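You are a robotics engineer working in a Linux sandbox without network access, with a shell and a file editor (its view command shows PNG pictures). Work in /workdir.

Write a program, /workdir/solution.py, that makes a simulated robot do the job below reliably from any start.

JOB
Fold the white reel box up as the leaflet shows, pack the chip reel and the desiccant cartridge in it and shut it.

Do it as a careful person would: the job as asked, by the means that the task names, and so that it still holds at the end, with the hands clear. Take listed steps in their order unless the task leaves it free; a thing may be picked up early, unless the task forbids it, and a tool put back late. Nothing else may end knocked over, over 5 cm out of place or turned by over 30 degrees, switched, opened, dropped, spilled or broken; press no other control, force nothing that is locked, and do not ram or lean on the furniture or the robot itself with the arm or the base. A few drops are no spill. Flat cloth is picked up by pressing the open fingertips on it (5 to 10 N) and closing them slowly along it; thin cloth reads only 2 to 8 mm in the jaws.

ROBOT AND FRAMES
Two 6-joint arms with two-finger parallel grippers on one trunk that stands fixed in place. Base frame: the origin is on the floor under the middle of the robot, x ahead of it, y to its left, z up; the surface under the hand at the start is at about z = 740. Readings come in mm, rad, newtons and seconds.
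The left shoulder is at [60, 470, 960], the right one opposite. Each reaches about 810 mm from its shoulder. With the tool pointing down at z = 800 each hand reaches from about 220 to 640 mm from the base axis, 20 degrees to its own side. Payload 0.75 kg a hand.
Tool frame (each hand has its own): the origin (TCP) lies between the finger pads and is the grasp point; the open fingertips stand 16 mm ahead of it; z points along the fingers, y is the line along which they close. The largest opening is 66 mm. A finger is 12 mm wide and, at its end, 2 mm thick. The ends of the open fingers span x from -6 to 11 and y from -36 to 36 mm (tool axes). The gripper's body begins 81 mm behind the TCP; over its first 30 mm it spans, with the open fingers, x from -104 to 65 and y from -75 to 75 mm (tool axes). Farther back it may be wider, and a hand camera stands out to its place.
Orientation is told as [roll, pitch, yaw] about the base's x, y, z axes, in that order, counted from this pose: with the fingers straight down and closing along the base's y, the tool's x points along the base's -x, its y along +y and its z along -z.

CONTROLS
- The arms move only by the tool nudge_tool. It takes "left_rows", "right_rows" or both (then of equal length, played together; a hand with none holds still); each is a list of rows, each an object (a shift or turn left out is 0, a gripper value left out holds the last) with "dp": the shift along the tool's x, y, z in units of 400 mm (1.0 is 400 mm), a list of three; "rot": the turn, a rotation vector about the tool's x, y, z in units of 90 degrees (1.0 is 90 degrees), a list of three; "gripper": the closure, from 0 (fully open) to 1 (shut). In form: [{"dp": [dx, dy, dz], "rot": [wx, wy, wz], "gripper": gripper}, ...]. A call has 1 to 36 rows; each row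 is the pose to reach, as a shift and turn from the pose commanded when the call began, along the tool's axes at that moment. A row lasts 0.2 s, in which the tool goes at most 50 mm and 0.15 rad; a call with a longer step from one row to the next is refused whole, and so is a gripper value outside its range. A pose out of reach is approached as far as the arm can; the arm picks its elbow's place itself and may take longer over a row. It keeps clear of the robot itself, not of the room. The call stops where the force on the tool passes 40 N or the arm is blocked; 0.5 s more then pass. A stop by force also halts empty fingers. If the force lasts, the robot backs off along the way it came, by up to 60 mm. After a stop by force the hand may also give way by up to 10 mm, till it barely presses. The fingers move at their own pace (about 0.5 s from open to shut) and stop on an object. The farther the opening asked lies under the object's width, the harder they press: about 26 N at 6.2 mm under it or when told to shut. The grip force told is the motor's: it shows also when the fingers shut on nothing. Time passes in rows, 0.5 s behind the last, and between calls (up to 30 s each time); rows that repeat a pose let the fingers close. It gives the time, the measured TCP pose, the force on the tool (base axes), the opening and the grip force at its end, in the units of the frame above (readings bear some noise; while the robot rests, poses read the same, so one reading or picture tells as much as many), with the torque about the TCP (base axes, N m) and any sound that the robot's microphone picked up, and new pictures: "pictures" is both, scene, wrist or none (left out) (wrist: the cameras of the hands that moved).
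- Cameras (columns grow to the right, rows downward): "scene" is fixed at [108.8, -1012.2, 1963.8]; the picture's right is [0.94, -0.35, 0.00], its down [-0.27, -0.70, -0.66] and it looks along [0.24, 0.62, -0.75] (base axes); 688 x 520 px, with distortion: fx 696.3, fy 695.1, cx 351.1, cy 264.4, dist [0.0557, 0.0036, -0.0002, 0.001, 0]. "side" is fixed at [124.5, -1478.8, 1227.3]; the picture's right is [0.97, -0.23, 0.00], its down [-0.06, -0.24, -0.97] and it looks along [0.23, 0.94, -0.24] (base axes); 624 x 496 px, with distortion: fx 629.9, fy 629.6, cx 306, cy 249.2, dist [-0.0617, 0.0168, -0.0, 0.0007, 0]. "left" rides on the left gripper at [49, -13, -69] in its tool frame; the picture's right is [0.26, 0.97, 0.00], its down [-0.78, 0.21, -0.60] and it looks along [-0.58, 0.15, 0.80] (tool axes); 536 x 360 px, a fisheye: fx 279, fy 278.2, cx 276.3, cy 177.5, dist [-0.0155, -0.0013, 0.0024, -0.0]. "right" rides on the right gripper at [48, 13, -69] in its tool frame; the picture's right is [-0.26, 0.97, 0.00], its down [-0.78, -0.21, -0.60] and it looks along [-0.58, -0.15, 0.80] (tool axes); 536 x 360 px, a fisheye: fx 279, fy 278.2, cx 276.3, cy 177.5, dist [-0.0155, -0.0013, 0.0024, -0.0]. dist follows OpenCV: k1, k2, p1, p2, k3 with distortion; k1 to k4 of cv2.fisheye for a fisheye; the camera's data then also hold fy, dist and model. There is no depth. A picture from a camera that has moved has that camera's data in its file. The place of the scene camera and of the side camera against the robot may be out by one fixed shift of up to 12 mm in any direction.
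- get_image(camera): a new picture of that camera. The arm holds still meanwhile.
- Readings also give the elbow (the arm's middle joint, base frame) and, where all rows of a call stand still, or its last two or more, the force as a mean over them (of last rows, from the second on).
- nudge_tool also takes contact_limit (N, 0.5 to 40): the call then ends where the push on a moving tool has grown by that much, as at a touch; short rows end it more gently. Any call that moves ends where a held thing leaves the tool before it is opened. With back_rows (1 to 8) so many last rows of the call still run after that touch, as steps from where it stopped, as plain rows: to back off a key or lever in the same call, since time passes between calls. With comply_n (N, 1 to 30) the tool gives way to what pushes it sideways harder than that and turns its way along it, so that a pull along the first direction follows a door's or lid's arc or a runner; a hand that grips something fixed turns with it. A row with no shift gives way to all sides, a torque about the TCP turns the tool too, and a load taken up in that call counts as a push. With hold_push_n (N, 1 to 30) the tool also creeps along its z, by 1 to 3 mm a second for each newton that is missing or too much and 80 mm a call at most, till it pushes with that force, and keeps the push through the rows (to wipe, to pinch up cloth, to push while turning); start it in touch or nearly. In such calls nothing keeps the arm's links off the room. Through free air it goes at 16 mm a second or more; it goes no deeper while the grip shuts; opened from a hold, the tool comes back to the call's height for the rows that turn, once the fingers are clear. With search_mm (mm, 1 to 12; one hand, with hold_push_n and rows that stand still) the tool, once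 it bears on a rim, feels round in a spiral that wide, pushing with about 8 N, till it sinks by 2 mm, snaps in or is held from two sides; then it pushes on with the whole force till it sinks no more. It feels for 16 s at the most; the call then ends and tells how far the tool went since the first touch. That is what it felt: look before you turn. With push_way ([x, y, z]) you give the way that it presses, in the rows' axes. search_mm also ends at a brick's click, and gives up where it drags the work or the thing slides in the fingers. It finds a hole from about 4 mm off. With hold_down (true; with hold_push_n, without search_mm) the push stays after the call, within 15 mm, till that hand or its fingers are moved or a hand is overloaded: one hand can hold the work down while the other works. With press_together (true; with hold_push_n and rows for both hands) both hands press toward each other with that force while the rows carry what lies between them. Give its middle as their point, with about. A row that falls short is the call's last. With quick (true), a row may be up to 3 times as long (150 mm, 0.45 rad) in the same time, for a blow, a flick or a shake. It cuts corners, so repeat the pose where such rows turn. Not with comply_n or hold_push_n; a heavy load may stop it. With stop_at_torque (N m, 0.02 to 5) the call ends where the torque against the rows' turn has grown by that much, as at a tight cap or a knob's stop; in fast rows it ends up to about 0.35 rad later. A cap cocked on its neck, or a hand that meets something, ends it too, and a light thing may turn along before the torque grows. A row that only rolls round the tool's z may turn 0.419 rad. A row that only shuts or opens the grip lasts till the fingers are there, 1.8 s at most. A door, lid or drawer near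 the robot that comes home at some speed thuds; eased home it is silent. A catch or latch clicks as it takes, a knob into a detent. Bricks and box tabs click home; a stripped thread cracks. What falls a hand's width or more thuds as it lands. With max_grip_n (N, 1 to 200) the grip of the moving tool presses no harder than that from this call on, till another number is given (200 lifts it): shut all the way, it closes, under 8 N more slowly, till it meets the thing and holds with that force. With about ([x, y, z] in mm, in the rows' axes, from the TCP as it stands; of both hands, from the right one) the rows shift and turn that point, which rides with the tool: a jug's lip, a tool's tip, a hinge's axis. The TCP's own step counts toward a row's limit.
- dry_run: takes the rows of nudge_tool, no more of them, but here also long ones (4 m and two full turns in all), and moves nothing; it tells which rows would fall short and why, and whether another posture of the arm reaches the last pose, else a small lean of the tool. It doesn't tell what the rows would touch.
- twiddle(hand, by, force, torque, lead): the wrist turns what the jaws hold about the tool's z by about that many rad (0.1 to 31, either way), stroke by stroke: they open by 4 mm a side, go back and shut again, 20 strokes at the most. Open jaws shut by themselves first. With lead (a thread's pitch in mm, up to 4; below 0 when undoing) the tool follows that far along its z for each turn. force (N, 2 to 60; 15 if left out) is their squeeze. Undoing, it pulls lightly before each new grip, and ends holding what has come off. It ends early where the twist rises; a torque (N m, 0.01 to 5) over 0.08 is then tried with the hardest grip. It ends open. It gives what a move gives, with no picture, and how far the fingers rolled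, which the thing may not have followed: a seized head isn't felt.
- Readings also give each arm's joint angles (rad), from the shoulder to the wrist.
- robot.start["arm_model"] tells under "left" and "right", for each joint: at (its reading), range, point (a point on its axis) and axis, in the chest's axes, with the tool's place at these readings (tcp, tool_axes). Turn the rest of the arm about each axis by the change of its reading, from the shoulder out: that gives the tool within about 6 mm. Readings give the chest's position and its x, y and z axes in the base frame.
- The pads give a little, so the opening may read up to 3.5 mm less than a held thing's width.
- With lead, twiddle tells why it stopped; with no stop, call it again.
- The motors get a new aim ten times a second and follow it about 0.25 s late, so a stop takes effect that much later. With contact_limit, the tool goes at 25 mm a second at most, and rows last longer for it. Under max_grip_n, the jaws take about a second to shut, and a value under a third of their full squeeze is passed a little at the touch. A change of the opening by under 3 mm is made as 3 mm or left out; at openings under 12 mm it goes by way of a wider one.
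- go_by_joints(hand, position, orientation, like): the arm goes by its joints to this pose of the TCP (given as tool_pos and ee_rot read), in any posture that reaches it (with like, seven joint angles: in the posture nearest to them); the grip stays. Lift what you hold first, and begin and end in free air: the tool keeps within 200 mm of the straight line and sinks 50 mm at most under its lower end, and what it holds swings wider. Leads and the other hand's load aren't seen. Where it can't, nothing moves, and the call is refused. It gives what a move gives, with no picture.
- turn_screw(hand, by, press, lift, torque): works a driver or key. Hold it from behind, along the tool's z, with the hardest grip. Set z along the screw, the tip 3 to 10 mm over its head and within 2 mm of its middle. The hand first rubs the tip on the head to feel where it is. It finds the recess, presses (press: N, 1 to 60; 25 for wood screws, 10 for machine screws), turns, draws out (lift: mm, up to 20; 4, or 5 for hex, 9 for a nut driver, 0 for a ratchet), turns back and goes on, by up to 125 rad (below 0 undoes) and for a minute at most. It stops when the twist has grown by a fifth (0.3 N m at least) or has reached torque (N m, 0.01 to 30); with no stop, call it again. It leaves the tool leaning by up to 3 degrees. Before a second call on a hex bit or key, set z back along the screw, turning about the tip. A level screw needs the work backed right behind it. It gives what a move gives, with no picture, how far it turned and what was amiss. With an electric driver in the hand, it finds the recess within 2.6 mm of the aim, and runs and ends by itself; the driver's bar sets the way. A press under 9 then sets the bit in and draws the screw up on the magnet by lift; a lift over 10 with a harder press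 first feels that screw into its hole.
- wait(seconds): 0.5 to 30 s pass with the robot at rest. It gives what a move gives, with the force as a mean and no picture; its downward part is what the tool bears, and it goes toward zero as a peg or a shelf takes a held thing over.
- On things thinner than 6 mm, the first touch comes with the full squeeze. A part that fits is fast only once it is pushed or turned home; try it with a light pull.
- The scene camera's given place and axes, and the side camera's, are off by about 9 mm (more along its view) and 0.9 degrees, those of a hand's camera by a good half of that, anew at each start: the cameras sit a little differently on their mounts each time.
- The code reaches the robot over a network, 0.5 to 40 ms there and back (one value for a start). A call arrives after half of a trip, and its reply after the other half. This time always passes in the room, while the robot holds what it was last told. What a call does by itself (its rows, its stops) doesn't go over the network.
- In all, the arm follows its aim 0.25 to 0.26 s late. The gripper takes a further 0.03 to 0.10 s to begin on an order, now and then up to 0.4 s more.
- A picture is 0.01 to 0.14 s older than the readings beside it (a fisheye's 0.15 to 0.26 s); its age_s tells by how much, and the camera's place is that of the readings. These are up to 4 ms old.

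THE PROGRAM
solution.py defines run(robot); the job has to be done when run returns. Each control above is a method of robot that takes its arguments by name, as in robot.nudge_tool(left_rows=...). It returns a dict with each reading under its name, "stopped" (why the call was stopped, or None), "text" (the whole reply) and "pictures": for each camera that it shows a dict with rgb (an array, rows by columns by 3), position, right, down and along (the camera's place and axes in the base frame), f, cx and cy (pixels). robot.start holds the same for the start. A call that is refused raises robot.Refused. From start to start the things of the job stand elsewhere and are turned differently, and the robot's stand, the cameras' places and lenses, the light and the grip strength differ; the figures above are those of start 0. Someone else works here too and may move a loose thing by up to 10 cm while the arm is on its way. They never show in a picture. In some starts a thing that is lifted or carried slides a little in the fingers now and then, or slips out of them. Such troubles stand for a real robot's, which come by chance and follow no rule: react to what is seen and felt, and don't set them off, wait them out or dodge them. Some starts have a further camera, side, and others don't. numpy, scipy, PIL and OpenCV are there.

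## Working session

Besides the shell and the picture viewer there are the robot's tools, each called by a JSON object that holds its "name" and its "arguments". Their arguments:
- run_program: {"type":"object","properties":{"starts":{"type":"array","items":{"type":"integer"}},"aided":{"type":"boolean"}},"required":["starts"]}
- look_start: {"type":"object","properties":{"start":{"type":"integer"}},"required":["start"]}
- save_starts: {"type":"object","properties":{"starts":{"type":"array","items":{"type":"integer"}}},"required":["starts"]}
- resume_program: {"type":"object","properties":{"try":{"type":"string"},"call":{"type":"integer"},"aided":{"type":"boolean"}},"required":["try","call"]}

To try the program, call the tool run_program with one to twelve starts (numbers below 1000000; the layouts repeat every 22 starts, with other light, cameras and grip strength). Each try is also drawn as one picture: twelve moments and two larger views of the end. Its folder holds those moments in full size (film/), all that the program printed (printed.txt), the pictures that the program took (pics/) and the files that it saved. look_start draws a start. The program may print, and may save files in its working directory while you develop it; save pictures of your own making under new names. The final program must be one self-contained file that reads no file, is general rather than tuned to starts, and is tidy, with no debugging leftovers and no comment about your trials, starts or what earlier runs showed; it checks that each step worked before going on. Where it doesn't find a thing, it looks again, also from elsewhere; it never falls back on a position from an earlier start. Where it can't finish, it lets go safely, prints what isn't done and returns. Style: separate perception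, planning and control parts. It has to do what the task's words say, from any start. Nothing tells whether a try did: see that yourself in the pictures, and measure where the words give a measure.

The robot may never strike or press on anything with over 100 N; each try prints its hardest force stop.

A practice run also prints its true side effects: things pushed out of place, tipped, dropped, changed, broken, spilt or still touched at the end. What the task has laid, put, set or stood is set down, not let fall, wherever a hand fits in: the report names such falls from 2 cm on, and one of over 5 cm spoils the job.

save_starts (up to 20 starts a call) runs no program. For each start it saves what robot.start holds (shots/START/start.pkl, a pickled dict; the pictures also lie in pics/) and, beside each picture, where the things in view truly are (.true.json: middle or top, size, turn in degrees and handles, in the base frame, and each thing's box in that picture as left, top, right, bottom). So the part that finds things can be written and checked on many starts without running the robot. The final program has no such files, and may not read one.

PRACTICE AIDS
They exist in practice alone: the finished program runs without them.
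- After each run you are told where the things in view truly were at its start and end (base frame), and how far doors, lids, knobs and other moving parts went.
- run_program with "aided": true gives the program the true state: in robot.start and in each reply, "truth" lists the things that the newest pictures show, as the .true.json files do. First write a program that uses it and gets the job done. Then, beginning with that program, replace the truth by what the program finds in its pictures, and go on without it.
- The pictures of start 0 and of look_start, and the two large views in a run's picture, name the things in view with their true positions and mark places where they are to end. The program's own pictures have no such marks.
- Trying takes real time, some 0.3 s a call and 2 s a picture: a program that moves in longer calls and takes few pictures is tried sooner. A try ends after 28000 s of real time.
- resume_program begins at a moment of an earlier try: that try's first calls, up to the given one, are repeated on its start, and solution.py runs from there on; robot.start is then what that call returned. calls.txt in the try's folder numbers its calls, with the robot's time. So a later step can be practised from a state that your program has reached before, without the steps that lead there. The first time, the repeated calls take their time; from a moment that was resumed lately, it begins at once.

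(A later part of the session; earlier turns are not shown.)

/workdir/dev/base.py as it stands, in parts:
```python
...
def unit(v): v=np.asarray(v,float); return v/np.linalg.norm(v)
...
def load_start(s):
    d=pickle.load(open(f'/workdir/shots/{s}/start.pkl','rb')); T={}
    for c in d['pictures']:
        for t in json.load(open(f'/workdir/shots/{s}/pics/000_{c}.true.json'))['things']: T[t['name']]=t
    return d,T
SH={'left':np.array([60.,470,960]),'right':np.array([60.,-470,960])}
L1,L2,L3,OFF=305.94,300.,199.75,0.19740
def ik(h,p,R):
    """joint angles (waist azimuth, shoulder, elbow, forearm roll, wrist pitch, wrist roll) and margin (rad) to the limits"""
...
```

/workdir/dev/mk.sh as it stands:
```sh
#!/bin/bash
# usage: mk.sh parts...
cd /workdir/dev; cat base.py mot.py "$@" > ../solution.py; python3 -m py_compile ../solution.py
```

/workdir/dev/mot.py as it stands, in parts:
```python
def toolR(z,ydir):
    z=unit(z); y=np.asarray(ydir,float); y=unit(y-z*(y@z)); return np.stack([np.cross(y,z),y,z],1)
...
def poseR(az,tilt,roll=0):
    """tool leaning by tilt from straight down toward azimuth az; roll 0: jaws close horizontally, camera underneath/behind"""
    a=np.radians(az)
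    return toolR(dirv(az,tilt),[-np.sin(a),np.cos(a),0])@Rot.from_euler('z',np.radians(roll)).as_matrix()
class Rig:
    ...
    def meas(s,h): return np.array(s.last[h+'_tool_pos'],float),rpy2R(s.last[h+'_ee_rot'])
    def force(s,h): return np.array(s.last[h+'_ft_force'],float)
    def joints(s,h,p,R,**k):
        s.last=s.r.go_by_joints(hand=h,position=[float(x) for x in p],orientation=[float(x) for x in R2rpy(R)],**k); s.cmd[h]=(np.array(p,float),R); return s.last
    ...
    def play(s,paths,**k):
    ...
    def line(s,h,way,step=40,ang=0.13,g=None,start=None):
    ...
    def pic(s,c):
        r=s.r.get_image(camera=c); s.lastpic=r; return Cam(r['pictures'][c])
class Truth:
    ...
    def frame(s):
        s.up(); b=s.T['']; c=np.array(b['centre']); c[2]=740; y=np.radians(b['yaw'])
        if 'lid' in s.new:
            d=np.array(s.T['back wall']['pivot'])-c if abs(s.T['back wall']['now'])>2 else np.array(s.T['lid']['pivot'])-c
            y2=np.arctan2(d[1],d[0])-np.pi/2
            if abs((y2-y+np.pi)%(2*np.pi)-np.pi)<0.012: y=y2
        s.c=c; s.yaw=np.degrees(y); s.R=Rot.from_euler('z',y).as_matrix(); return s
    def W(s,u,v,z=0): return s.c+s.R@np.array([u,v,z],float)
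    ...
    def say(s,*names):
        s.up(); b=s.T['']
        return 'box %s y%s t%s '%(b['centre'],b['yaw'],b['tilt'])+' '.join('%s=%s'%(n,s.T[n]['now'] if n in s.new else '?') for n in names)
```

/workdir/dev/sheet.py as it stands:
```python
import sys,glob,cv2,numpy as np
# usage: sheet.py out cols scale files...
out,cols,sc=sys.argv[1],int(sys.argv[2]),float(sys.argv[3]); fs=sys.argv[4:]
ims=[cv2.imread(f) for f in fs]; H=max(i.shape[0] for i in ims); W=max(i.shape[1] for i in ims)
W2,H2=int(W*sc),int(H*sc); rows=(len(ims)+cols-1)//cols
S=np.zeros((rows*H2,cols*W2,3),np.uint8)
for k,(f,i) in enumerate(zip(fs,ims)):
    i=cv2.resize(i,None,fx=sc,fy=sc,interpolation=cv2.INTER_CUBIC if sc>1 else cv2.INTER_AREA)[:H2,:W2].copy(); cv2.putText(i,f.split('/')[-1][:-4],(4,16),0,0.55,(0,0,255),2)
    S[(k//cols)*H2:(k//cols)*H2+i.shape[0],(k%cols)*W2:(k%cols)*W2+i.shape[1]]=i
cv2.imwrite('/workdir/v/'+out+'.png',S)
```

View /workdir/v/a.png

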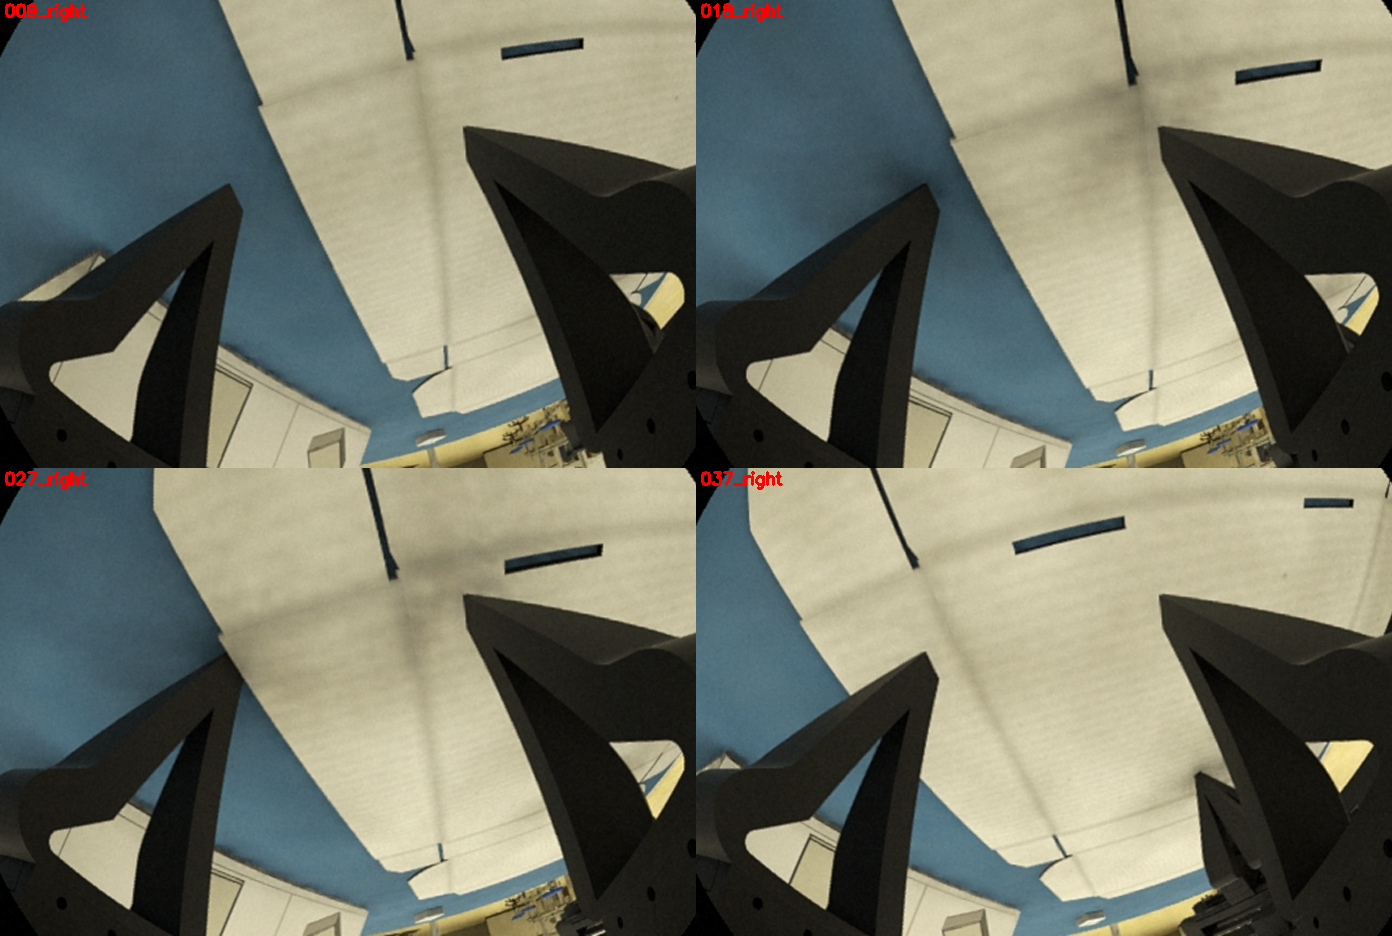

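```bash
cd /workdir/dev; cat >> base.py <<'E'
def fk(h,q):
    F1=Rot.from_euler('ZY',[q[0],q[1]+OFF]).as_matrix(); F=Rot.from_euler('ZY',[q[0],q[1]+q[2]]).as_matrix()
    R=F@Rot.from_euler('ZYZ',q[3:]).as_matrix()
    return SH[h]+L1*F1[:,2]+L2*F[:,2]+L3*R[:,2],R
def jac(h,q):
    p,R=fk(h,q); J=np.zeros((6,6))
    for j in range(6):
        d=np.zeros(6); d[j]=1e-5; p2,R2=fk(h,q+d); J[:3,j]=(p2-p)/1e-5; J[3:,j]=Rot.from_matrix(R2@R.T).as_rotvec()/1e-5
    return J
E
cat > e3.py <<'E'
def run(robot):
    g=Rig(robot); rng=np.random.default_rng(1); log=[]
    for k in range(14):
        q={}
        for h,sg in (('left',1),('right',-1)):
            while True:
                p=np.array([rng.uniform(270,480),sg*rng.uniform(130,260),rng.uniform(840,950)])
                if h=='right': p[0]=rng.uniform(270,380)
                az=np.degrees(np.arctan2(p[1]-470*sg,p[0]-60))
                R=poseR(az+rng.uniform(-40,40),rng.uniform(0,40),rng.uniform(-60,60)); qq,m=ik(h,p,R)
                if m>0.1: q[h]=qq; break
        g.play({h:g.line(h,[fk(h,q[h])]) for h in q})
        for i in range(10):
            rec={h:dict(cmd=ik(h,*g.cmd[h])[0],meas=ik(h,*g.meas(h))[0],F=g.force(h),M=np.array(g.last[h+'_moment']),j=g.last[h+'_joint angles']) for h in q}; log.append(rec)
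            sc=[0.03,0.008][i%3==2]
            for h in q: q[h]=q[h]+rng.choice([-1,1],6)*rng.uniform(0.5,1.3,6)*sc
            g.play({h:g.line(h,[fk(h,q[h])],step=10) for h in q})
    pickle.dump(log,open('log.pkl','wb'))
E
./mk.sh e3.py
```

```text
(no output)
```

{"name": "run_program", "arguments": {"starts": [4,18]}}

```text
start 4: the program ran to its end; ended at 174 s after 154 calls; force stops 0; side effects: none; picture: runs/007_start4/film.png
truly, at the start (base frame, mm): white reel box middle [366.0, -94.0, 741.0], turned -5.0 degrees; chip reel middle [580.0, -347.0, 835.0], turned 1.0 degrees; white reel box inside top [367.0, -92.0, 743.0], turned -5.0 degrees; desiccant cartridge middle [557.0, 426.0, 748.0], turned -124.0 degrees; white reel box lid middle [390.0, 174.0, 741.0], turned to 0.0 degrees (shut 90.0, open 0.0); white reel box back wall middle [378.0, 43.0, 741.0], turned to -0.0 degrees (shut 90.0, open 0.0); white reel box right lid wing middle [512.0, 167.0, 741.0], turned to 0.0 degrees (shut 90.0, open 0.0); white reel box left lid wing middle [268.0, 188.0, 741.0], turned to 0.0 degrees (shut 90.0, open 0.0); white reel box lid flap middle [401.0, 301.0, 741.0], turned to 0.0 degrees (shut 90.0, open 0.0); white reel box right back ear middle [510.0, 31.0, 741.0], turned to 0.0 degrees (shut 90.0, open 0.0); white reel box left back ear middle [247.0, 54.0, 741.0], turned to 0.0 degrees (shut 90.0, open 0.0); white reel box right side middle [498.0, -105.0, 741.0], turned to 0.0 degrees (shut 90.0, open 0.0); white reel box left side middle [235.0, -83.0, 741.0], turned to 0.0 degrees (shut 90.0, open 0.0); box leaflet middle [707.0, 17.0, 873.0], turned -90.0 degrees; white reel box front wall middle [355.0, -231.0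, 741.0], turned to -0.0 degrees (shut 90.0, open 0.0)
truly, at the end (base frame, mm): white reel box middle [366.0, -94.0, 741.0], turned -5.0 degrees; chip reel middle [580.0, -347.0, 835.0], turned 1.0 degrees; white reel box inside top [367.0, -92.0, 743.0], turned -5.0 degrees; desiccant cartridge middle [557.0, 426.0, 748.0], turned -124.0 degrees; white reel box lid middle [390.0, 174.0, 741.0], turned to 0.0 degrees (shut 90.0, open 0.0); white reel box back wall middle [378.0, 43.0, 741.0], turned to -0.0 degrees (shut 90.0, open 0.0); white reel box right lid wing middle [512.0, 167.0, 741.0], turned to 0.0 degrees (shut 90.0, open 0.0); white reel box left lid wing middle [268.0, 188.0, 741.0], turned to 0.0 degrees (shut 90.0, open 0.0); white reel box right back ear middle [510.0, 31.0, 741.0], turned to 0.0 degrees (shut 90.0, open 0.0); white reel box lid flap middle [401.0, 301.0, 741.0], turned to 0.0 degrees (shut 90.0, open 0.0); white reel box left side middle [235.0, -83.0, 741.0], turned to 0.0 degrees (shut 90.0, open 0.0); white reel box left back ear middle [247.0, 54.0, 741.0], turned to 0.0 degrees (shut 90.0, open 0.0); white reel box right side middle [498.0, -105.0, 741.0], turned to 0.0 degrees (shut 90.0, open 0.0); white reel box front wall middle [355.0, -231.0, 741.0], turned to -0.0 degrees (shut 90.0, open 0.0); white reel box wall top middle [352.0, -260.0, 741.0], turned to -0.0 degrees (shut 90.0, open 0.0); white reel box left front ear middle [223.0, -220.0, 741.0], turned to -0.0 degrees (shut 90.0, open 0.0)
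truly, parts that move: white reel box lid turns from 90 (shut) to 0 (open) degrees: 0 at the start, 0 to 0 on the way, 0 at the end; white reel box back wall turns from 90 (shut) to 0 (open) degrees: -0 at the start, -0 to -0 on the way, -0 at the end; white reel box right lid wing turns from 90 (shut) to 0 (open) degrees: 0 at the start, 0 to 0 on the way, 0 at the end; white reel box left lid wing turns from 90 (shut) to 0 (open) degrees: 0 at the start, 0 to 0 on the way, 0 at the end; white reel box lid flap turns from 90 (shut) to 0 (open) degrees: 0 at the start, 0 to 0 on the way, 0 at the end; white reel box right back ear turns from 90 (shut) to 0 (open) degrees: 0 at the start, 0 to 0 on the way, 0 at the end; white reel box left back ear turns from 90 (shut) to 0 (open) degrees: 0 at the start, 0 to 0 on the way, 0 at the end; white reel box right side turns from 90 (shut) to 0 (open) degrees: 0 at the start, 0 to 0 on the way, 0 at the end

start 18: the program ran to its end; ended at 176 s after 154 calls; force stops 0; side effects: none; picture: runs/007_start18/film.png
truly, at the start (base frame, mm): white reel box middle [375.0, -74.0, 741.0], turned 16.0 degrees; chip reel middle [496.0, -401.0, 835.0], turned -27.0 degrees; white reel box inside top [375.0, -72.0, 743.0], turned 16.0 degrees; desiccant cartridge middle [462.0, 386.0, 748.0], turned -176.0 degrees; white reel box back wall middle [338.0, 58.0, 741.0], turned to -0.0 degrees (shut 90.0, open 0.0); white reel box inner wall middle [429.0, -261.0, 741.0], turned to 0.0 degrees (shut 90.0, open 0.0); white reel box wall top middle [421.0, -233.0, 741.0], turned to -0.0 degrees (shut 90.0, open 0.0); white reel box front wall middle [413.0, -206.0, 741.0], turned to -0.0 degrees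 (shut 90.0, open 0.0); white reel box lid middle [301.0, 185.0, 741.0], turned to 0.0 degrees (shut 90.0, open 0.0); white reel box right back ear middle [465.0, 94.0, 741.0], turned to 0.0 degrees (shut 90.0, open 0.0); white reel box left front ear middle [286.0, -242.0, 741.0], turned to 0.0 degrees (shut 90.0, open 0.0); white reel box left back ear middle [211.0, 22.0, 741.0], turned to 0.0 degrees (shut 90.0, open 0.0); white reel box right lid wing middle [418.0, 222.0, 741.0], turned to 0.0 degrees (shut 90.0, open 0.0); reel holder middle [494.0, -400.0, 761.0], turned -117.0 degrees; white reel box left lid wing middle [183.0, 155.0, 741.0], turned to 0.0 degrees (shut 90.0, open 0.0); white reel box right front ear middle [540.0, -169.0, 741.0], turned to -0.0 degrees (shut 90.0, open 0.0)
truly, at the end (base frame, mm): white reel box middle [375.0, -73.0, 742.0], turned 16.0 degrees; chip reel middle [496.0, -401.0, 835.0], turned -27.0 degrees; white reel box inside top [375.0, -72.0, 743.0], turned 16.0 degrees; desiccant cartridge middle [462.0, 386.0, 748.0], turned -176.0 degrees; white reel box right lid wing middle [418.0, 223.0, 742.0], turned to 0.0 degrees (shut 90.0, open 0.0); white reel box right back ear middle [465.0, 94.0, 742.0], turned to 0.0 degrees (shut 90.0, open 0.0); white reel box lid middle [301.0, 185.0, 741.0], turned to 0.0 degrees (shut 90.0, open 0.0); white reel box back wall middle [337.0, 59.0, 742.0], turned to -0.0 degrees (shut 90.0, open 0.0); white reel box left side middle [248.0, -110.0, 742.0], turned to -0.0 degrees (shut 90.0, open 0.0); white reel box right side middle [502.0, -37.0, 742.0], turned to 0.0 degrees (shut 90.0, open 0.0); white reel box lid flap middle [266.0, 308.0, 742.0], turned to 0.0 degrees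 (shut 90.0, open 0.0); white reel box front wall middle [413.0, -205.0, 741.0], turned to 0.0 degrees (shut 90.0, open 0.0); white reel box left back ear middle [211.0, 22.0, 742.0], turned to 0.0 degrees (shut 90.0, open 0.0); white reel box left lid wing middle [183.0, 155.0, 741.0], turned to 0.0 degrees (shut 90.0, open 0.0); white reel box wall top middle [421.0, -233.0, 741.0], turned to 0.0 degrees (shut 90.0, open 0.0); white reel box left front ear middle [286.0, -242.0, 741.0], turned to 0.0 degrees (shut 90.0, open 0.0)
truly, parts that move: white reel box back wall turns from 90 (shut) to 0 (open) degrees: -0 at the start, -0 to -0 on the way, -0 at the end; white reel box inner wall turns from 90 (shut) to 0 (open) degrees: 0 at the start, 0 to 0 on the way, 0 at the end; white reel box wall top turns from 90 (shut) to 0 (open) degrees: -0 at the start, -0 to -0 on the way, 0 at the end; white reel box front wall turns from 90 (shut) to 0 (open) degrees: -0 at the start, -0 to -0 on the way, 0 at the end; white reel box lid turns from 90 (shut) to 0 (open) degrees: 0 at the start, 0 to 0 on the way, 0 at the end; white reel box right back ear turns from 90 (shut) to 0 (open) degrees: 0 at the start, 0 to 0 on the way, 0 at the end; white reel box left front ear turns from 90 (shut) to 0 (open) degrees: 0 at the start, 0 to 0 on the way, 0 at the end; white reel box left back ear turns from 90 (shut) to 0 (open) degrees: 0 at the start, 0 to 0 on the way, 0 at the end
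```

```bash
cd /workdir/dev; ls ../runs/007_start4; cat > an3.py <<'E'
from base import *
np.set_printoptions(precision=4,suppress=True,linewidth=170)
for run in ('007_start4','007_start18'):
  log=pickle.load(open(f'../runs/{run}/log.pkl','rb'))
  for h in ('left','right'):
    C=np.array([r[h]['cmd'] for r in log]); M=np.array([r[h]['meas'] for r in log]); E=(M-C)
    dM=np.diff(M,axis=0,prepend=M[:1]); dC=np.diff(C,axis=0,prepend=C[:1])
    tau=np.array([jac(h,m).T@np.r_[r[h]['F']/1000,r[h]['M']] for r,m in zip(log,M)])
    s1=np.sin(M[:,1]+OFF); s2=np.sin(M[:,1]+M[:,2]); Z=np.array([fk(h,m)[1][:,2] for m in M]); s3=Z[:,0]*np.cos(M[:,0])+Z[:,1]*np.sin(M[:,0])
    print(run,h)
    for j in range(6):
        ok=(np.abs(dM[:,j])>0.003)&(np.arange(len(M))%10>0); sg=np.sign(dM[:,j])
        A=np.stack([sg,np.ones_like(sg)]+([s1,s2,s3] if j==1 else [s2,s3] if j==2 else [s3] if j==4 else []),1)
        x=np.linalg.lstsq(A[ok],E[ok,j],rcond=None)[0]; res=E[ok,j]-A[ok]@x
        B=np.c_[A[:,1:],E[:,j]]; y=np.linalg.lstsq(B,tau[:,j],rcond=None)[0]
        print(j,ok.sum(),x,'res %.4f'%res.std(),'up %.4f+-%.4f down %.4f+-%.4f'%(E[ok&(sg>0),j].mean(),E[ok&(sg>0),j].std(),E[ok&(sg<0),j].mean(),E[ok&(sg<0),j].std()),'kp %.1f'%y[-1])
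E
python3 an3.py
```

```text
calls.txt
film
film.png
log.pkl
pics
printed.txt
solution.py
007_start4 left
0 107 [-0.0026  0.0005] res 0.0020 up -0.0021+-0.0022 down 0.0031+-0.0018 kp 8.1
1 82 [-0.012  -0.0074  0.0147  0.0026 -0.0001] res 0.0026 up -0.0119+-0.0028 down 0.0120+-0.0036 kp 68.9
2 95 [-0.0071 -0.0083  0.0142 -0.0001] res 0.0032 up -0.0046+-0.0034 down 0.0104+-0.0036 kp 217.2
3 111 [-0.0001 -0.003 ] res 0.0094 up -0.0031+-0.0104 down -0.0029+-0.0081 kp 3.5
4 108 [-0.0037 -0.0024  0.0063] res 0.0034 up -0.0041+-0.0035 down 0.0035+-0.0037 kp 21.1
5 114 [0.0014 0.0031] res 0.0097 up 0.0045+-0.0082 down 0.0016+-0.0110 kp 0.7
007_start4 right
0 110 [-0.0023  0.0009] res 0.0032 up -0.0014+-0.0034 down 0.0032+-0.0030 kp 3.2
1 84 [-0.0103  0.0099  0.0158  0.0001  0.0059] res 0.0029 up 0.0063+-0.0026 down 0.0258+-0.0040 kp 62.7
2 99 [-0.0066  0.0048  0.0057  0.0011] res 0.0029 up 0.0028+-0.0026 down 0.0162+-0.0034 kp 200.1
3 112 [-0.001  -0.0251] res 0.0143 up -0.0262+-0.0121 down -0.0241+-0.0166 kp 0.8
4 104 [-0.0043 -0.0063  0.0106] res 0.0055 up -0.0074+-0.0054 down 0.0013+-0.0060 kp 13.9
5 110 [-0.0003  0.0144] res 0.0158 up 0.0142+-0.0167 down 0.0147+-0.0150 kp 0.2
007_start18 left
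0 113 [-0.0017  0.0007] res 0.0020 up -0.0009+-0.0022 down 0.0024+-0.0018 kp 14.5
1 83 [-0.0115 -0.0134  0.0149  0.0089  0.0026] res 0.0028 up -0.0117+-0.0022 down 0.0116+-0.0045 kp 63.2
2 96 [-0.006  -0.0016  0.0048 -0.0016] res 0.0029 up -0.0044+-0.0030 down 0.0078+-0.0029 kp 211.3
3 114 [-0.0012 -0.0092] res 0.0093 up -0.0104+-0.0086 down -0.0080+-0.0101 kp 2.8
4 106 [-0.0038  0.0009  0.0009] res 0.0041 up -0.0026+-0.0039 down 0.0050+-0.0043 kp 7.7
5 113 [-0.0013  0.007 ] res 0.0099 up 0.0057+-0.0103 down 0.0083+-0.0096 kp 0.6
007_start18 right
0 113 [-0.0019  0.0004] res 0.0019 up -0.0015+-0.0018 down 0.0024+-0.0020 kp 37.6
1 83 [-0.0101  0.0023  0.0177 -0.003  -0.002 ] res 0.0027 up -0.0055+-0.0026 down 0.0133+-0.0046 kp 68.1
2 93 [-0.0073 -0.0087  0.0082  0.0078] res 0.0029 up -0.0072+-0.0030 down 0.0077+-0.0032 kp 221.7
3 111 [-0.0012 -0.0075] res 0.0106 up -0.0087+-0.0111 down -0.0062+-0.0101 kp 2.4
4 103 [-0.0044 -0.0021  0.0012] res 0.0049 up -0.0062+-0.0042 down 0.0027+-0.0052 kp 34.3
5 115 [0.0008 0.0067] res 0.0112 up 0.0075+-0.0109 down 0.0059+-0.0115 kp 0.6
```

```bash
cd /workdir/dev; cat > an3.py <<'E'
from base import *
from scipy.optimize import least_squares
np.set_printoptions(precision=4,suppress=True,linewidth=170)
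for run in ('007_start4','007_start18'):
  log=pickle.load(open(f'../runs/{run}/log.pkl','rb'))
  for h in ('left','right'):
    C0=[fk(h,r[h]['cmd']) for r in log]; M=np.array([r[h]['meas'] for r in log])
    dM=np.diff(M,axis=0,prepend=M[:1])
    s1=np.sin(M[:,1]+OFF); s2=np.sin(M[:,1]+M[:,2]); Z=np.array([fk(h,m)[1][:,2] for m in M]); s3=Z[:,0]*np.cos(M[:,0])+Z[:,1]*np.sin(M[:,0])
    p0=np.array(load_start(int(run.split('start')[1]))[0][h+'_tool_pos'])
    def f(x,pr=False):
        Q=Rot.from_rotvec(x[3:]/300).as_matrix()
        E=M-np.array([ik(h,p0+Q@(p-p0)+x[:3],Q@R)[0] for p,R in C0]); out=[]
        for j in range(6):
            ok=(np.abs(dM[:,j])>0.003)&(np.arange(len(M))%10>0); sg=np.sign(dM[:,j])
            A=np.stack([sg]+([s1,s2,sg*s1] if j==1 else [s2,s3] if j==2 else [s3] if j==4 else []),1)
            y=np.linalg.lstsq(A[ok],E[ok,j],rcond=None)[0]; res=E[ok,j]-A[ok]@y; out.append(res*(1 if j in(0,1,2,4) else .3))
            if pr: print(j,ok.sum(),y,'res %.4f'%res.std(),'up %.4f+-%.4f down %.4f+-%.4f'%(E[ok&(sg>0),j].mean(),E[ok&(sg>0),j].std(),E[ok&(sg<0),j].mean(),E[ok&(sg<0),j].std()))
        if pr and run=='007_start4' and h=='left':
            for i in range(20,40): print(np.round(dM[i]*1e3),np.round(E[i]*1e3),log[i][h]['F'])
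        return np.concatenate(out)
    r=least_squares(f,np.zeros(6),diff_step=1e-3,x_scale=1,max_nfev=5); print(run,h,r.x); f(r.x,True)
E
python3 an3.py
```

```text
007_start4 left [ 0.6346 -0.5213  5.8953 -3.4232 -2.7825  0.1932]
0 107 [-0.0026] res 0.0020 up -0.0026+-0.0021 down 0.0026+-0.0018
1 82 [-0.0089  0.0166  0.0046 -0.0083] res 0.0024 up -0.0022+-0.0028 down 0.0218+-0.0038
2 95 [-0.0072  0.0083 -0.0016] res 0.0032 up -0.0014+-0.0033 down 0.0134+-0.0035
3 111 [-0.0009] res 0.0089 up -0.0004+-0.0092 down 0.0014+-0.0084
4 108 [-0.0038  0.0023] res 0.0034 up -0.0032+-0.0033 down 0.0044+-0.0036
5 114 [0.0012] res 0.0088 up 0.0026+-0.0086 down 0.0001+-0.0091
[  96. -148.  447. -248.  -42. 1773.] [-4. 22. -7.  3.  9. -6.] [ 8.  -5.4 -3.8]
[ 32. -20. -15.  18.  10.  31.] [-3. 24. 10.  2. -3. -3.] [-0.1 -1.3 -7. ]
[-24.   1. -22.  24.  23. -14.] [ 4. -0. 13. -7. -2. 11.] [-6.2  4.6 -0.7]
[ -6.   4.   0.  12.  -2. -14.] [ 3. -3.  8. -3.  4.  2.] [-3.1  2.1  3.1]
[-30.  39.  -8. -15.  20. -17.] [ 1. -1. 15.  0. -9. 10.] [-6.1  5.2  0.5]
[-33. -15. -32.   7. -16.  22.] [  5.  21.  20. -11.  -1.   7.] [ 0.8 -0.3 -5. ]
[  0.  -0.  -1.   1. -10.   4.] [ 0. 13. 10.  0. -2.  6.] [ 0.8 -1.  -1.7]
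[ 19.   6.  27. -21.  28. -31.] [-5. -4.  5.  2. -6.  3.] [-1.3  0.8  2.1]
[-17.  -7. -12.  21.  35. -13.] [ 4. 20. 16. -7. -3.  9.] [ 1.   0.1 -6.7]
[-12.  -0.   1.  12.  10.   1.] [ 1. 13. 11. -0. -3.  1.] [-0.6 -0.3 -3.9]
[ -252.  -109.   248.  1305.  -285. -2468.] [  4.  -5.   3.   2. -11.  -5.] [ 0.9 -0.5  3.9]
[ 18.  -9.  -6. -19.  30.  19.] [-2. 18. 16.  7. -6. -7.] [ 0.6  0.1 -6.9]
[-30.  14.  12.  12.  16.  34.] [ 5. -6. -1. -9. -6.  9.] [ 1.6 -1.5  2.9]
[-10.  11.   4.  14.   1.  -7.] [ 3. -2. -4. -3.  4.  8.] [0.7 0.2 3.1]
[ 32. -18.  26.  16.   7.  19.] [-2. 18. -2. -7. -6.  1.] [ 4.5 -7.1 -4.3]
[ 18.  18.  24.  33.  33. -28.] [-5. -2. -2.  5. -5. -9.] [ 0.6 -0.6  3. ]
[ 5.  1.  9. 11.  8. -5.] [-6.  7. -3.  7. -3. -9.] [ 2.6 -2.6 -0.1]
[ 32.   7.  16. -17.  35. -21.] [-6. -2. -2.  8. -4. -7.] [ 1.8 -1.2  2.6]
[ 36.  31. -10.  13.  33.  -0.] [ -2.  -7.  12. -11.  -4.   9.] [-4.7  5.5  1.5]
[ 7. -0. -7. -1. 11.  1.] [-3.  0.  9. -4. -2.  4.] [-3.6  5.2  0.7]
007_start4 right [ 0.2717 -2.3966  5.6375 -5.6994 -1.5782  0.4011]
0 110 [-0.0024] res 0.0022 up -0.0024+-0.0023 down 0.0024+-0.0021
1 84 [-0.0077  0.0119  0.0098 -0.0097] res 0.0024 up 0.0007+-0.0023 down 0.0199+-0.0041
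2 99 [-0.0064  0.0001  0.0012] res 0.0028 up -0.0060+-0.0024 down 0.0068+-0.0032
3 112 [-0.0009] res 0.0074 up -0.0008+-0.0064 down 0.0011+-0.0084
4 104 [-0.0037  0.0046] res 0.0034 up -0.0021+-0.0033 down 0.0053+-0.0035
5 110 [-0.0001] res 0.0087 up -0.0001+-0.0092 down 0.0002+-0.0082
007_start18 left [ 0.4982 -0.3799  6.2327 -3.7369 -1.4839 -0.0241]
0 113 [-0.0017] res 0.0021 up -0.0017+-0.0022 down 0.0017+-0.0019
1 83 [-0.0072  0.0164  0.0023 -0.0119] res 0.0024 up -0.0037+-0.0023 down 0.0194+-0.0043
2 96 [-0.006   0.0103 -0.0012] res 0.0028 up 0.0016+-0.0029 down 0.0140+-0.0030
3 114 [-0.0011] res 0.0078 up -0.0010+-0.0075 down 0.0012+-0.0081
4 106 [-0.0038 -0.0007] res 0.0033 up -0.0045+-0.0031 down 0.0031+-0.0034
5 113 [-0.0011] res 0.0088 up -0.0001+-0.0089 down 0.0020+-0.0088
007_start18 right [ 0.5159  0.3428  6.403   3.1601 -5.1008 -0.5397]
0 113 [-0.0019] res 0.0019 up -0.0019+-0.0019 down 0.0019+-0.0020
1 83 [-0.0072  0.0224  0.0102 -0.0116] res 0.0023 up 0.0043+-0.0028 down 0.0225+-0.0050
2 93 [-0.0074  0.0071  0.0051] res 0.0028 up -0.0003+-0.0028 down 0.0148+-0.0030
3 111 [-0.0007] res 0.0061 up -0.0005+-0.0059 down 0.0010+-0.0063
4 103 [-0.004   0.0007] res 0.0040 up -0.0036+-0.0040 down 0.0044+-0.0041
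5 115 [0.0002] res 0.0073 up 0.0005+-0.0078 down 0.0001+-0.0067
```

```bash
cd /workdir/dev; cat >> mot.py <<'E'
KP=np.array([95.,265,227,35,37,20])*1000   # N mm / rad
def sag_dead(h,q):
    s1=np.sin(q[1]+OFF); s2=np.sin(q[1]+q[2])
    return np.array([0,0.017*s1+0.006*s2,0.007*s2,0,0.001,0]),np.array([0.0022,0.0075+0.0105*max(s1,0),0.0068,0.001,0.0038,0.0005])
class Ctl(Rig):
    """paths are lists of dict(p,R,g,F): wanted TCP pose, closure, force exerted by the tip"""
    def __init__(s,robot):
        super().__init__(robot); s.des={h:s.meas(h) for h in s.cmd}; s.w={h:np.zeros(6) for h in s.cmd}; s.bias={h:np.zeros(6) for h in s.cmd}; s.F={h:np.zeros(3) for h in s.cmd}; s.log=[]
    def jump(s,h,p,R):
        q0=ik(h,*s.meas(h))[0]; q,m=ik(h,p,R)
        if m<0: raise RuntimeError('reach %s %s %.3f'%(h,p,m))
        sag,d=sag_dead(h,q); s.w[h]=np.sign(q-q0); pc,Rc=fk(h,q+d*s.w[h]-sag)
        s.joints(h,pc,Rc); s.des[h]=(np.array(p,float),R); s.F[h]=np.zeros(3)
    def comp(s,h,path):
        qp=ik(h,*s.des[h])[0]; out=[]; w=s.w[h].copy(); tp=np.zeros(6)
        for p,R,g,F in path:
            q,m=ik(h,p,R)
            if m<0: raise RuntimeError('reach %s %s %.3f'%(h,np.round(p),m))
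            sag,d=sag_dead(h,q); w=np.clip(w+(q-qp)/0.002,-1,1); qp=q
            J=jac(h,q); tau=J[:3].T@F+J[3:].T@np.cross(R[:,2]*16,F)
            out.append(fk(h,q+d*w-sag+tau/KP+s.bias[h])+(g,))
        s.w[h]=w; return out
    def run(s,paths,**k):
        r=s.play({h:s.comp(h,v) for h,v in paths.items()},**k)
        for h,v in paths.items():
            s.des[h]=v[-1][:2] if not r['stopped'] else s.meas(h); s.F[h]=v[-1][3]
            s.log.append(dict(h=h,cmd=ik(h,*s.cmd[h])[0],meas=ik(h,*s.meas(h))[0],F=s.force(h),M=np.array(r[h+'_moment'])))
        return r
    def seg(s,h,way,step=30,ang=0.11,hold=0):
        """way: list of dict(p=,R=,g=,F=,step=,hold=)"""
        p0,Ra=s.des[h]; F0=s.F[h]; out=[]
        for w in way:
            p=np.array(w.get('p',p0),float); R=w.get('R',Ra); F=np.array(w.get('F',(0,0,0)),float); g=w.get('g')
            rv=Rot.from_matrix(Ra.T@R).as_rotvec()
            n=max(1,int(np.ceil(max(np.linalg.norm(p-p0)/w.get('step',step),np.linalg.norm(rv)/ang,np.linalg.norm(F-F0)/5))))
            for i in range(1,n+1): out.append((p0+(p-p0)*i/n,Ra@Rot.from_rotvec(rv*i/n).as_matrix(),g,F0+(F-F0)*i/n))
            out+=[out[-1]]*w.get('hold',0); p0,Ra,F0=p,R,F
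        return out+[out[-1]]*hold
    def go(s,h,*way,step=30,hold=0,**k): return s.run({h:s.seg(h,way,step=step,hold=hold)},**k)
    def tip(s,h,t): p,R=s.meas(h); return p+R@t
    def err(s,h): return np.round(s.meas(h)[0]-s.des[h][0],1)
    def touch(s,h,depth=14):
        """down till the surface; leaves des at the touch"""
        p,R=s.des[h]; s.go(h,dict(p=p-[0,0,depth]),step=5); z=s.meas(h)[0][2]
        s.des[h]=(np.array([p[0],p[1],z]),R); return z
np.set_printoptions(suppress=True,precision=1)
E
cat > e4.py <<'E'
def run(robot):
    try: run2(robot)
    except Exception as e:
        import traceback; print(traceback.format_exc()[-500:])
def run2(robot):
    g=Ctl(robot); T=Truth(g).frame()
    RL=poseR(-60,28); tL=np.array([2.5,0,16.])
    g.jump('left',T.W(-20,25,100)-RL@tL,RL)
    g.go('left',dict(p=T.W(-20,25,12)-RL@tL)); print('L err',g.err('left'))
    z=g.touch('left'); g.go('left',dict(F=(0,0,-15))); print(z,g.force('left'))
    z=unit(T.R@np.array([-0.05,0.15,-1])); RR=toolR(z,T.R@np.array([-1,0,0])); tR=np.array([2.5,-33,16.])
    V=-40
    def at(u,z,F=(0,0,0)): return dict(p=T.W(u,V,z)-RR@tR,F=T.R@np.array(F,float))
    def rep(tag): print(tag,T.B(g.tip('right',tR)),g.err('right'),g.force('right'),T.say('right side'))
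    g.jump('right',[400,-230,1000],RR); g.jump('right',T.W(170,V,100)-RR@tR,RR)
    g.go('right',at(170,10)); rep('above')
    g.touch('right'); z0=T.B(g.tip('right',tR))[2]; rep('touch')
    g.go('right',at(170,z0,(0,0,-1))); g.go('right',at(158,z0,(-4,0,-1)),step=4); rep('edge'); g.pic('right')
    for a in (5,10,20,30,45):
        a_=np.radians(a); c,s=np.cos(a_),np.sin(a_)
        g.go('right',at(106.5+51.5*c,z0+51.5*s,(-4*c-1.5*s,0,-4*s+1.5*c)),step=3); rep('a%d'%a)
    g.pic('right')
    g.go('right',at(170,z0+36),step=5); rep('off')
    for i in range(2): g.last=robot.wait(seconds=5); print(T.say('right side'))
    g.go('right',at(170,z0+14),step=5)
    for u in (125,118,112,106,100,94):
        g.go('right',at(u,z0+18),step=5); rep('u%d'%u)
        g.go('right',at(u+25,z0+18),step=10); rep('  off')
    g.pic('right')
    for u in (85,75,65):
        g.go('right',at(100,z0+22),at(u,z0+22),step=8); rep('u%d'%u)
        g.go('right',at(125,z0+22),step=10); rep('  off')
    g.pic('right'); g.pic('scene')
    for i in range(2): g.last=robot.wait(seconds=15); print(T.say('right side'))
    pickle.dump(g.log,open('log.pkl','wb'))
E
./mk.sh e4.py
```

```text
(no output)
```

{"name": "run_program", "arguments": {"starts": [4], "aided": true}}

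```text
start 4: the program ran to its end; ended at 94 s after 44 calls; force stops 0; side effects: ship box is still touched; picture: runs/008_start4/film.png
truly, at the start (base frame, mm): white reel box middle [366.0, -94.0, 741.0], turned -5.0 degrees; chip reel middle [580.0, -347.0, 835.0], turned 1.0 degrees; white reel box inside top [367.0, -92.0, 743.0], turned -5.0 degrees; desiccant cartridge middle [557.0, 426.0, 748.0], turned -124.0 degrees; white reel box lid middle [390.0, 174.0, 741.0], turned to 0.0 degrees (shut 90.0, open 0.0); white reel box back wall middle [378.0, 43.0, 741.0], turned to -0.0 degrees (shut 90.0, open 0.0); white reel box right lid wing middle [512.0, 167.0, 741.0], turned to 0.0 degrees (shut 90.0, open 0.0); white reel box left lid wing middle [268.0, 188.0, 741.0], turned to 0.0 degrees (shut 90.0, open 0.0); white reel box lid flap middle [401.0, 301.0, 741.0], turned to 0.0 degrees (shut 90.0, open 0.0); white reel box right back ear middle [510.0, 31.0, 741.0], turned to 0.0 degrees (shut 90.0, open 0.0); white reel box left back ear middle [247.0, 54.0, 741.0], turned to 0.0 degrees (shut 90.0, open 0.0); white reel box right side middle [498.0, -105.0, 741.0], turned to 0.0 degrees (shut 90.0, open 0.0); white reel box left side middle [235.0, -83.0, 741.0], turned to 0.0 degrees (shut 90.0, open 0.0); box leaflet middle [707.0, 17.0, 873.0], turned -90.0 degrees; white reel box front wall middle [355.0, -231.0, 741.0], turned to -0.0 degrees (shut 90.0, open 0.0)
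truly, at the end (base frame, mm): white reel box middle [366.0, -94.0, 741.0], turned -5.0 degrees; chip reel middle [580.0, -347.0, 835.0], turned 1.0 degrees; white reel box inside top [366.0, -92.0, 743.0], turned -5.0 degrees; desiccant cartridge middle [557.0, 426.0, 748.0], turned -124.0 degrees; white reel box right side middle [498.0, -105.0, 741.0], turned to 0.0 degrees (shut 90.0, open 0.0); white reel box right front ear middle [486.0, -242.0, 742.0], turned to 0.0 degrees (shut 90.0, open 0.0); white reel box back wall middle [378.0, 43.0, 741.0], turned to 0.0 degrees (shut 90.0, open 0.0); white reel box left side middle [234.0, -82.0, 741.0], turned to 0.0 degrees (shut 90.0, open 0.0); white reel box front wall middle [354.0, -231.0, 741.0], turned to -0.0 degrees (shut 90.0, open 0.0); white reel box left back ear middle [247.0, 54.0, 741.0], turned to 0.0 degrees (shut 90.0, open 0.0); white reel box wall top middle [352.0, -259.0, 741.0], turned to -0.0 degrees (shut 90.0, open 0.0); white reel box inner wall middle [349.0, -288.0, 741.0], turned to 0.0 degrees (shut 90.0, open 0.0); white reel box right back ear middle [510.0, 31.0, 742.0], turned to 0.0 degrees (shut 90.0, open 0.0); white reel box left front ear middle [223.0, -219.0, 742.0], turned to -0.0 degrees (shut 90.0, open 0.0); reel holder middle [579.0, -347.0, 761.0], turned -89.0 degrees; white reel box lid middle [390.0, 174.0, 741.0], turned to -0.0 degrees (shut 90.0, open 0.0)
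truly, parts that move: white reel box lid turns from 90 (shut) to 0 (open) degrees: 0 at the start, 0 to 0 on the way, -0 at the end; white reel box back wall turns from 90 (shut) to 0 (open) degrees: -0 at the start, -0 to -0 on the way, 0 at the end; white reel box right lid wing turns from 90 (shut) to 0 (open) degrees: 0 at the start, 0 to 0 on the way, 0 at the end; white reel box left lid wing turns from 90 (shut) to 0 (open) degrees: 0 at the start, 0 to 0 on the way, 0 at the end; white reel box lid flap turns from 90 (shut) to 0 (open) degrees: 0 at the start, 0 to 0 on the way, 0 at the end; white reel box right back ear turns from 90 (shut) to 0 (open) degrees: 0 at the start, 0 to 0 on the way, 0 at the end; white reel box left back ear turns from 90 (shut) to 0 (open) degrees: 0 at the start, 0 to 0 on the way, 0 at the end; white reel box right side turns from 90 (shut) to 0 (open) degrees: 0 at the start, 0 to 7.8 on the way, 0 at the end
30 [137.6 -36.3  20.3] [-12.6   4.5  -4.2] [10.5  6.9 -6.2] box [366.0, -94.0, 741.0] y-5.0 t0 right side=-0.0
a45 [130.6 -39.1  28.4] [-11.6   1.7  -6.7] [11.   7.9 -4.6] box [366.0, -94.0, 741.0] y-5.0 t0 right side=0.0
off [168.6 -41.3  33.7] [-1.5 -1.  -1.9] [-10.3  -7.4   1.9] box [366.0, -94.0, 741.0] y-5.0 t0 right side=0.0
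box [366.0, -94.0, 741.0] y-5.0 t0 right side=0.0
box [366.0, -94.0, 741.0] y-5.0 t0 right side=0.0
u125 [125.5 -40.7  16.1] [ 0.4 -0.9 -1.6] [11.5  7.5 -5.2] box [366.0, -94.0, 741.0] y-5.0 t0 right side=0.0
  off [149.3 -41.3  15.6] [-0.7 -1.1 -2. ] [-9.5 -6.4  3. ] box [366.0, -94.0, 741.0] y-5.0 t0 right side=0.0
u118 [118.4 -41.3  15.7] [ 0.3 -1.2 -2. ] [10.8  7.6 -5.9] box [366.0, -94.0, 741.0] y-5.0 t0 right side=0.0
  off [143.  -39.7  15.6] [ 0.   0.3 -2. ] [-8.7 -6.3  3.2] box [366.0, -94.0, 741.0] y-5.0 t0 right side=0.0
u112 [112.8 -39.5  17.1] [ 0.7  0.4 -0.8] [ 9.6  7.2 -5.3] box [366.0, -94.0, 741.0] y-5.0 t0 right side=0.0
  off [137.4 -41.   14.9] [ 0.3 -0.8 -2.8] [-8.8 -6.   2.1] box [366.0, -94.0, 741.0] y-5.0 t0 right side=0.0
u106 [106.4 -40.5  16.6] [ 0.3 -0.6 -1.2] [ 9.8  7.2 -5.3] box [366.0, -94.0, 741.0] y-5.0 t0 right side=0.0
  off [131.2 -41.   14.5] [ 0.2 -0.8 -3.1] [-9.1 -5.7  1. ] box [366.0, -94.0, 741.0] y-5.0 t0 right side=0.0
u100 [100.6 -40.9  17.2] [ 0.4 -1.1 -0.7] [ 9.4  7.2 -5.2] box [366.0, -94.0, 741.0] y-5.0 t0 right side=0.0
  off [124.7 -41.7  16. ] [-0.3 -1.6 -1.6] [-8.6 -6.8  2.7] box [366.0, -94.0, 741.0] y-5.0 t0 right side=0.0
u94 [ 94.  -39.8  16.3] [-0.   0.1 -1.5] [ 9.6  7.3 -4.4] box [366.0, -94.0, 741.0] y-5.0 t0 right side=0.0
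  off [118.5 -42.   15.3] [-0.7 -1.8 -2.4] [-7.8 -5.1  2.8] box [366.0, -94.0, 741.0] y-5.0 t0 right side=0.0
u85 [ 84.9 -40.6  21.1] [-0.2 -0.7 -0.6] [ 8.9  6.7 -4.8] box [366.0, -94.0, 741.0] y-5.0 t0 right side=0.0
  off [124.2 -42.2  19.5] [-0.9 -1.9 -2.2] [-8.2 -5.8  1.5] box [366.0, -94.0, 741.0] y-5.0 t0 right side=0.0
u75 [ 74.4 -40.4  20.4] [-0.6 -0.4 -1.3] [ 9.5  8.1 -4.7] box [366.0, -94.0, 741.0] y-5.0 t0 right side=0.0
  off [124.7 -41.6  19.7] [-0.3 -1.4 -1.9] [-8.9 -6.7  2.5] box [366.0, -94.0, 741.0] y-5.0 t0 right side=0.0
u65 [ 65.  -41.7  20.3] [-0.2 -1.8 -1.3] [ 9.   5.9 -4.7] box [366.0, -94.0, 741.0] y-5.0 t0 right side=0.0
  off [124.9 -41.   20. ] [-0.1 -0.9 -1.6] [-8.  -5.4  1.8] box [366.0, -94.0, 741.0] y-5.0 t0 right side=0.0
box [366.0, -94.0, 741.0] y-5.0 t0 right side=0.0
box [366.0, -94.0, 741.0] y-5.0 t0 right side=0.0
```

```bash
cd /workdir/runs/008_start4; head -9 printed.txt; cd pics; python3 ../../../dev/sheet.py a 2 1.0 $(ls *_right.png | head -3 | tail -2)
```

```text
L err [-1.6  1.6 -3.4]
758.8 [ 0.8 -1.5 17.2]
above [168.7 -41.    7.9] [-1.4 -0.8 -2. ] [1.5 1.1 3.1] box [366.0, -94.0, 741.0] y-5.0 t0 right side=0.0
touch [169.1 -41.1  -0.2] [-1.  -0.8  0. ] [-12.   -8.3  14. ] box [366.0, -94.0, 741.0] y-5.0 t0 right side=0.0
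edge [157.1 -41.7   0.1] [-0.9 -1.7  0.7] [16.2  7.6 -3.6] box [366.0, -94.0, 741.0] y-5.0 t0 right side=0.0
a5 [156.7 -41.7   4.1] [-1.1 -1.8  0.2] [12.6  5.8 -7.5] box [366.0, -94.0, 741.0] y-5.0 t0 right side=4.5
a10 [156.3 -41.9   7.1] [-0.9 -2.  -1.3] [17.5  8.3 -9.5] box [366.0, -94.0, 741.0] y-5.0 t0 right side=7.8
a20 [138.2 -35.6  10.7] [-15.6   5.5  -5.6] [ 5.   3.4 -5.4] box [366.0, -94.0, 741.0] y-5.0 t0 right side=-0.0
a30 [137.6 -36.3  20.3] [-12.6   4.5  -4.2] [10.5  6.9 -6.2] box [366.0, -94.0, 741.0] y-5.0 t0 right side=-0.0
```

View /workdir/v/a.png

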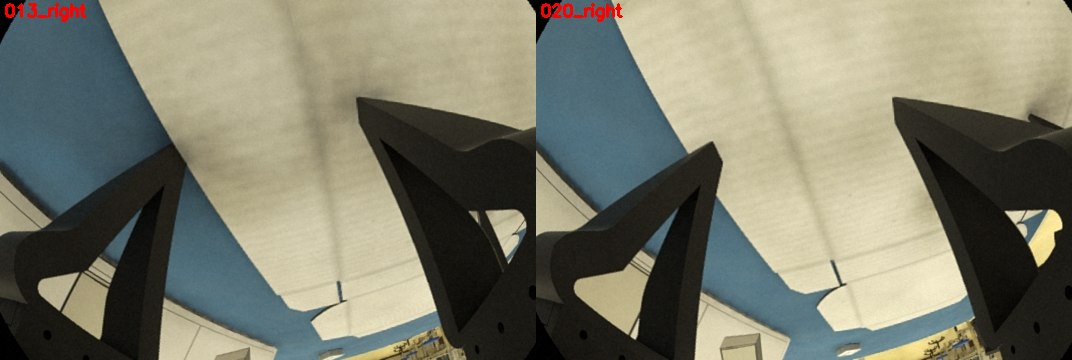

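```bash
cd /workdir/dev; cat >> mot.py <<'E'
def run(robot):
    try: run2(robot)
    except Exception as e:
        import traceback; print(traceback.format_exc()[-700:])
E
cat > e5.py <<'E'
def run2(robot):
    g=Ctl(robot); T=Truth(g).frame()
    RL=poseR(-60,28); tL=np.array([2.5,0,16.])
    g.jump('left',T.W(-20,25,100)-RL@tL,RL)
    g.go('left',dict(p=T.W(-20,25,12)-RL@tL))
    z=g.touch('left'); g.go('left',dict(F=(0,0,-22))); print(z,g.force('left'))
    tR=np.array([2.5,-33,16.]); V=-60
    def at(u,z,F=(0,0,0),**k): return dict(p=T.W(u,V,z)-RR@tR,R=RR,F=T.R@np.array(F,float),**k)
    def rep(tag): print(tag,T.B(g.tip('right',tR)),g.err('right'),g.force('right'),T.say('right side'))
    first=True
    for lean,N in ((0.1,8),(0.1,12)):
        z=unit(T.R@np.array([-lean,0.0,-1])); RR=toolR(z,T.R@np.array([-1,0,0]))
        if first: g.jump('right',[400,-230,1000],RR); g.jump('right',T.W(170,V,100)-RR@tR,RR); first=False
        g.go('right',at(170,40),at(170,10))
        g.touch('right'); z0=T.B(g.tip('right',tR))[2]
        g.go('right',at(170,z0,(0,0,-1))); g.go('right',at(159,z0,(-2,0,-1)),at(158,z0,(-N,0,0)),step=4); rep('edge')
        way=[]
        for a in (7,14,21,28,35):
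            a_=np.radians(a); c,s=np.cos(a_),np.sin(a_); L=2.5
            way.append(at(106.5+51.5*c,z0+51.5*s,(-N*c-L*s,0,-N*s+L*c)))
        g.go('right',*way); rep('N%d'%N)
        if T.T['right side']['now']>15: break
    g.pic('right')
    g.go('right',at(165,z0+30),step=5); rep('off')
    g.last=robot.wait(seconds=5); print(T.say('right side'))
    g.go('right',at(170,z0+4),step=5)
    for u in (120,112,106,100):
        g.go('right',at(140,z0+4),at(u,z0+18),step=8); a=T.say('right side'); e=g.err('right')
        g.go('right',at(u+30,z0+12),step=10); print(u,e,a,T.T['right side']['now'],T.say('right side')[-5:])
    g.pic('right')
    for u in (85,75,65,55):
        g.go('right',at(110,z0+22),at(u,z0+22),step=8); a=T.say('right side'); e=g.err('right')
        g.go('right',at(125,z0+22),step=10); print(u,e,a,T.say('right side')[-5:])
    g.pic('right'); g.pic('scene')
    g.last=robot.wait(seconds=30); print(T.say('right side'))
E
./mk.sh e5.py
```

```text
(no output)
```

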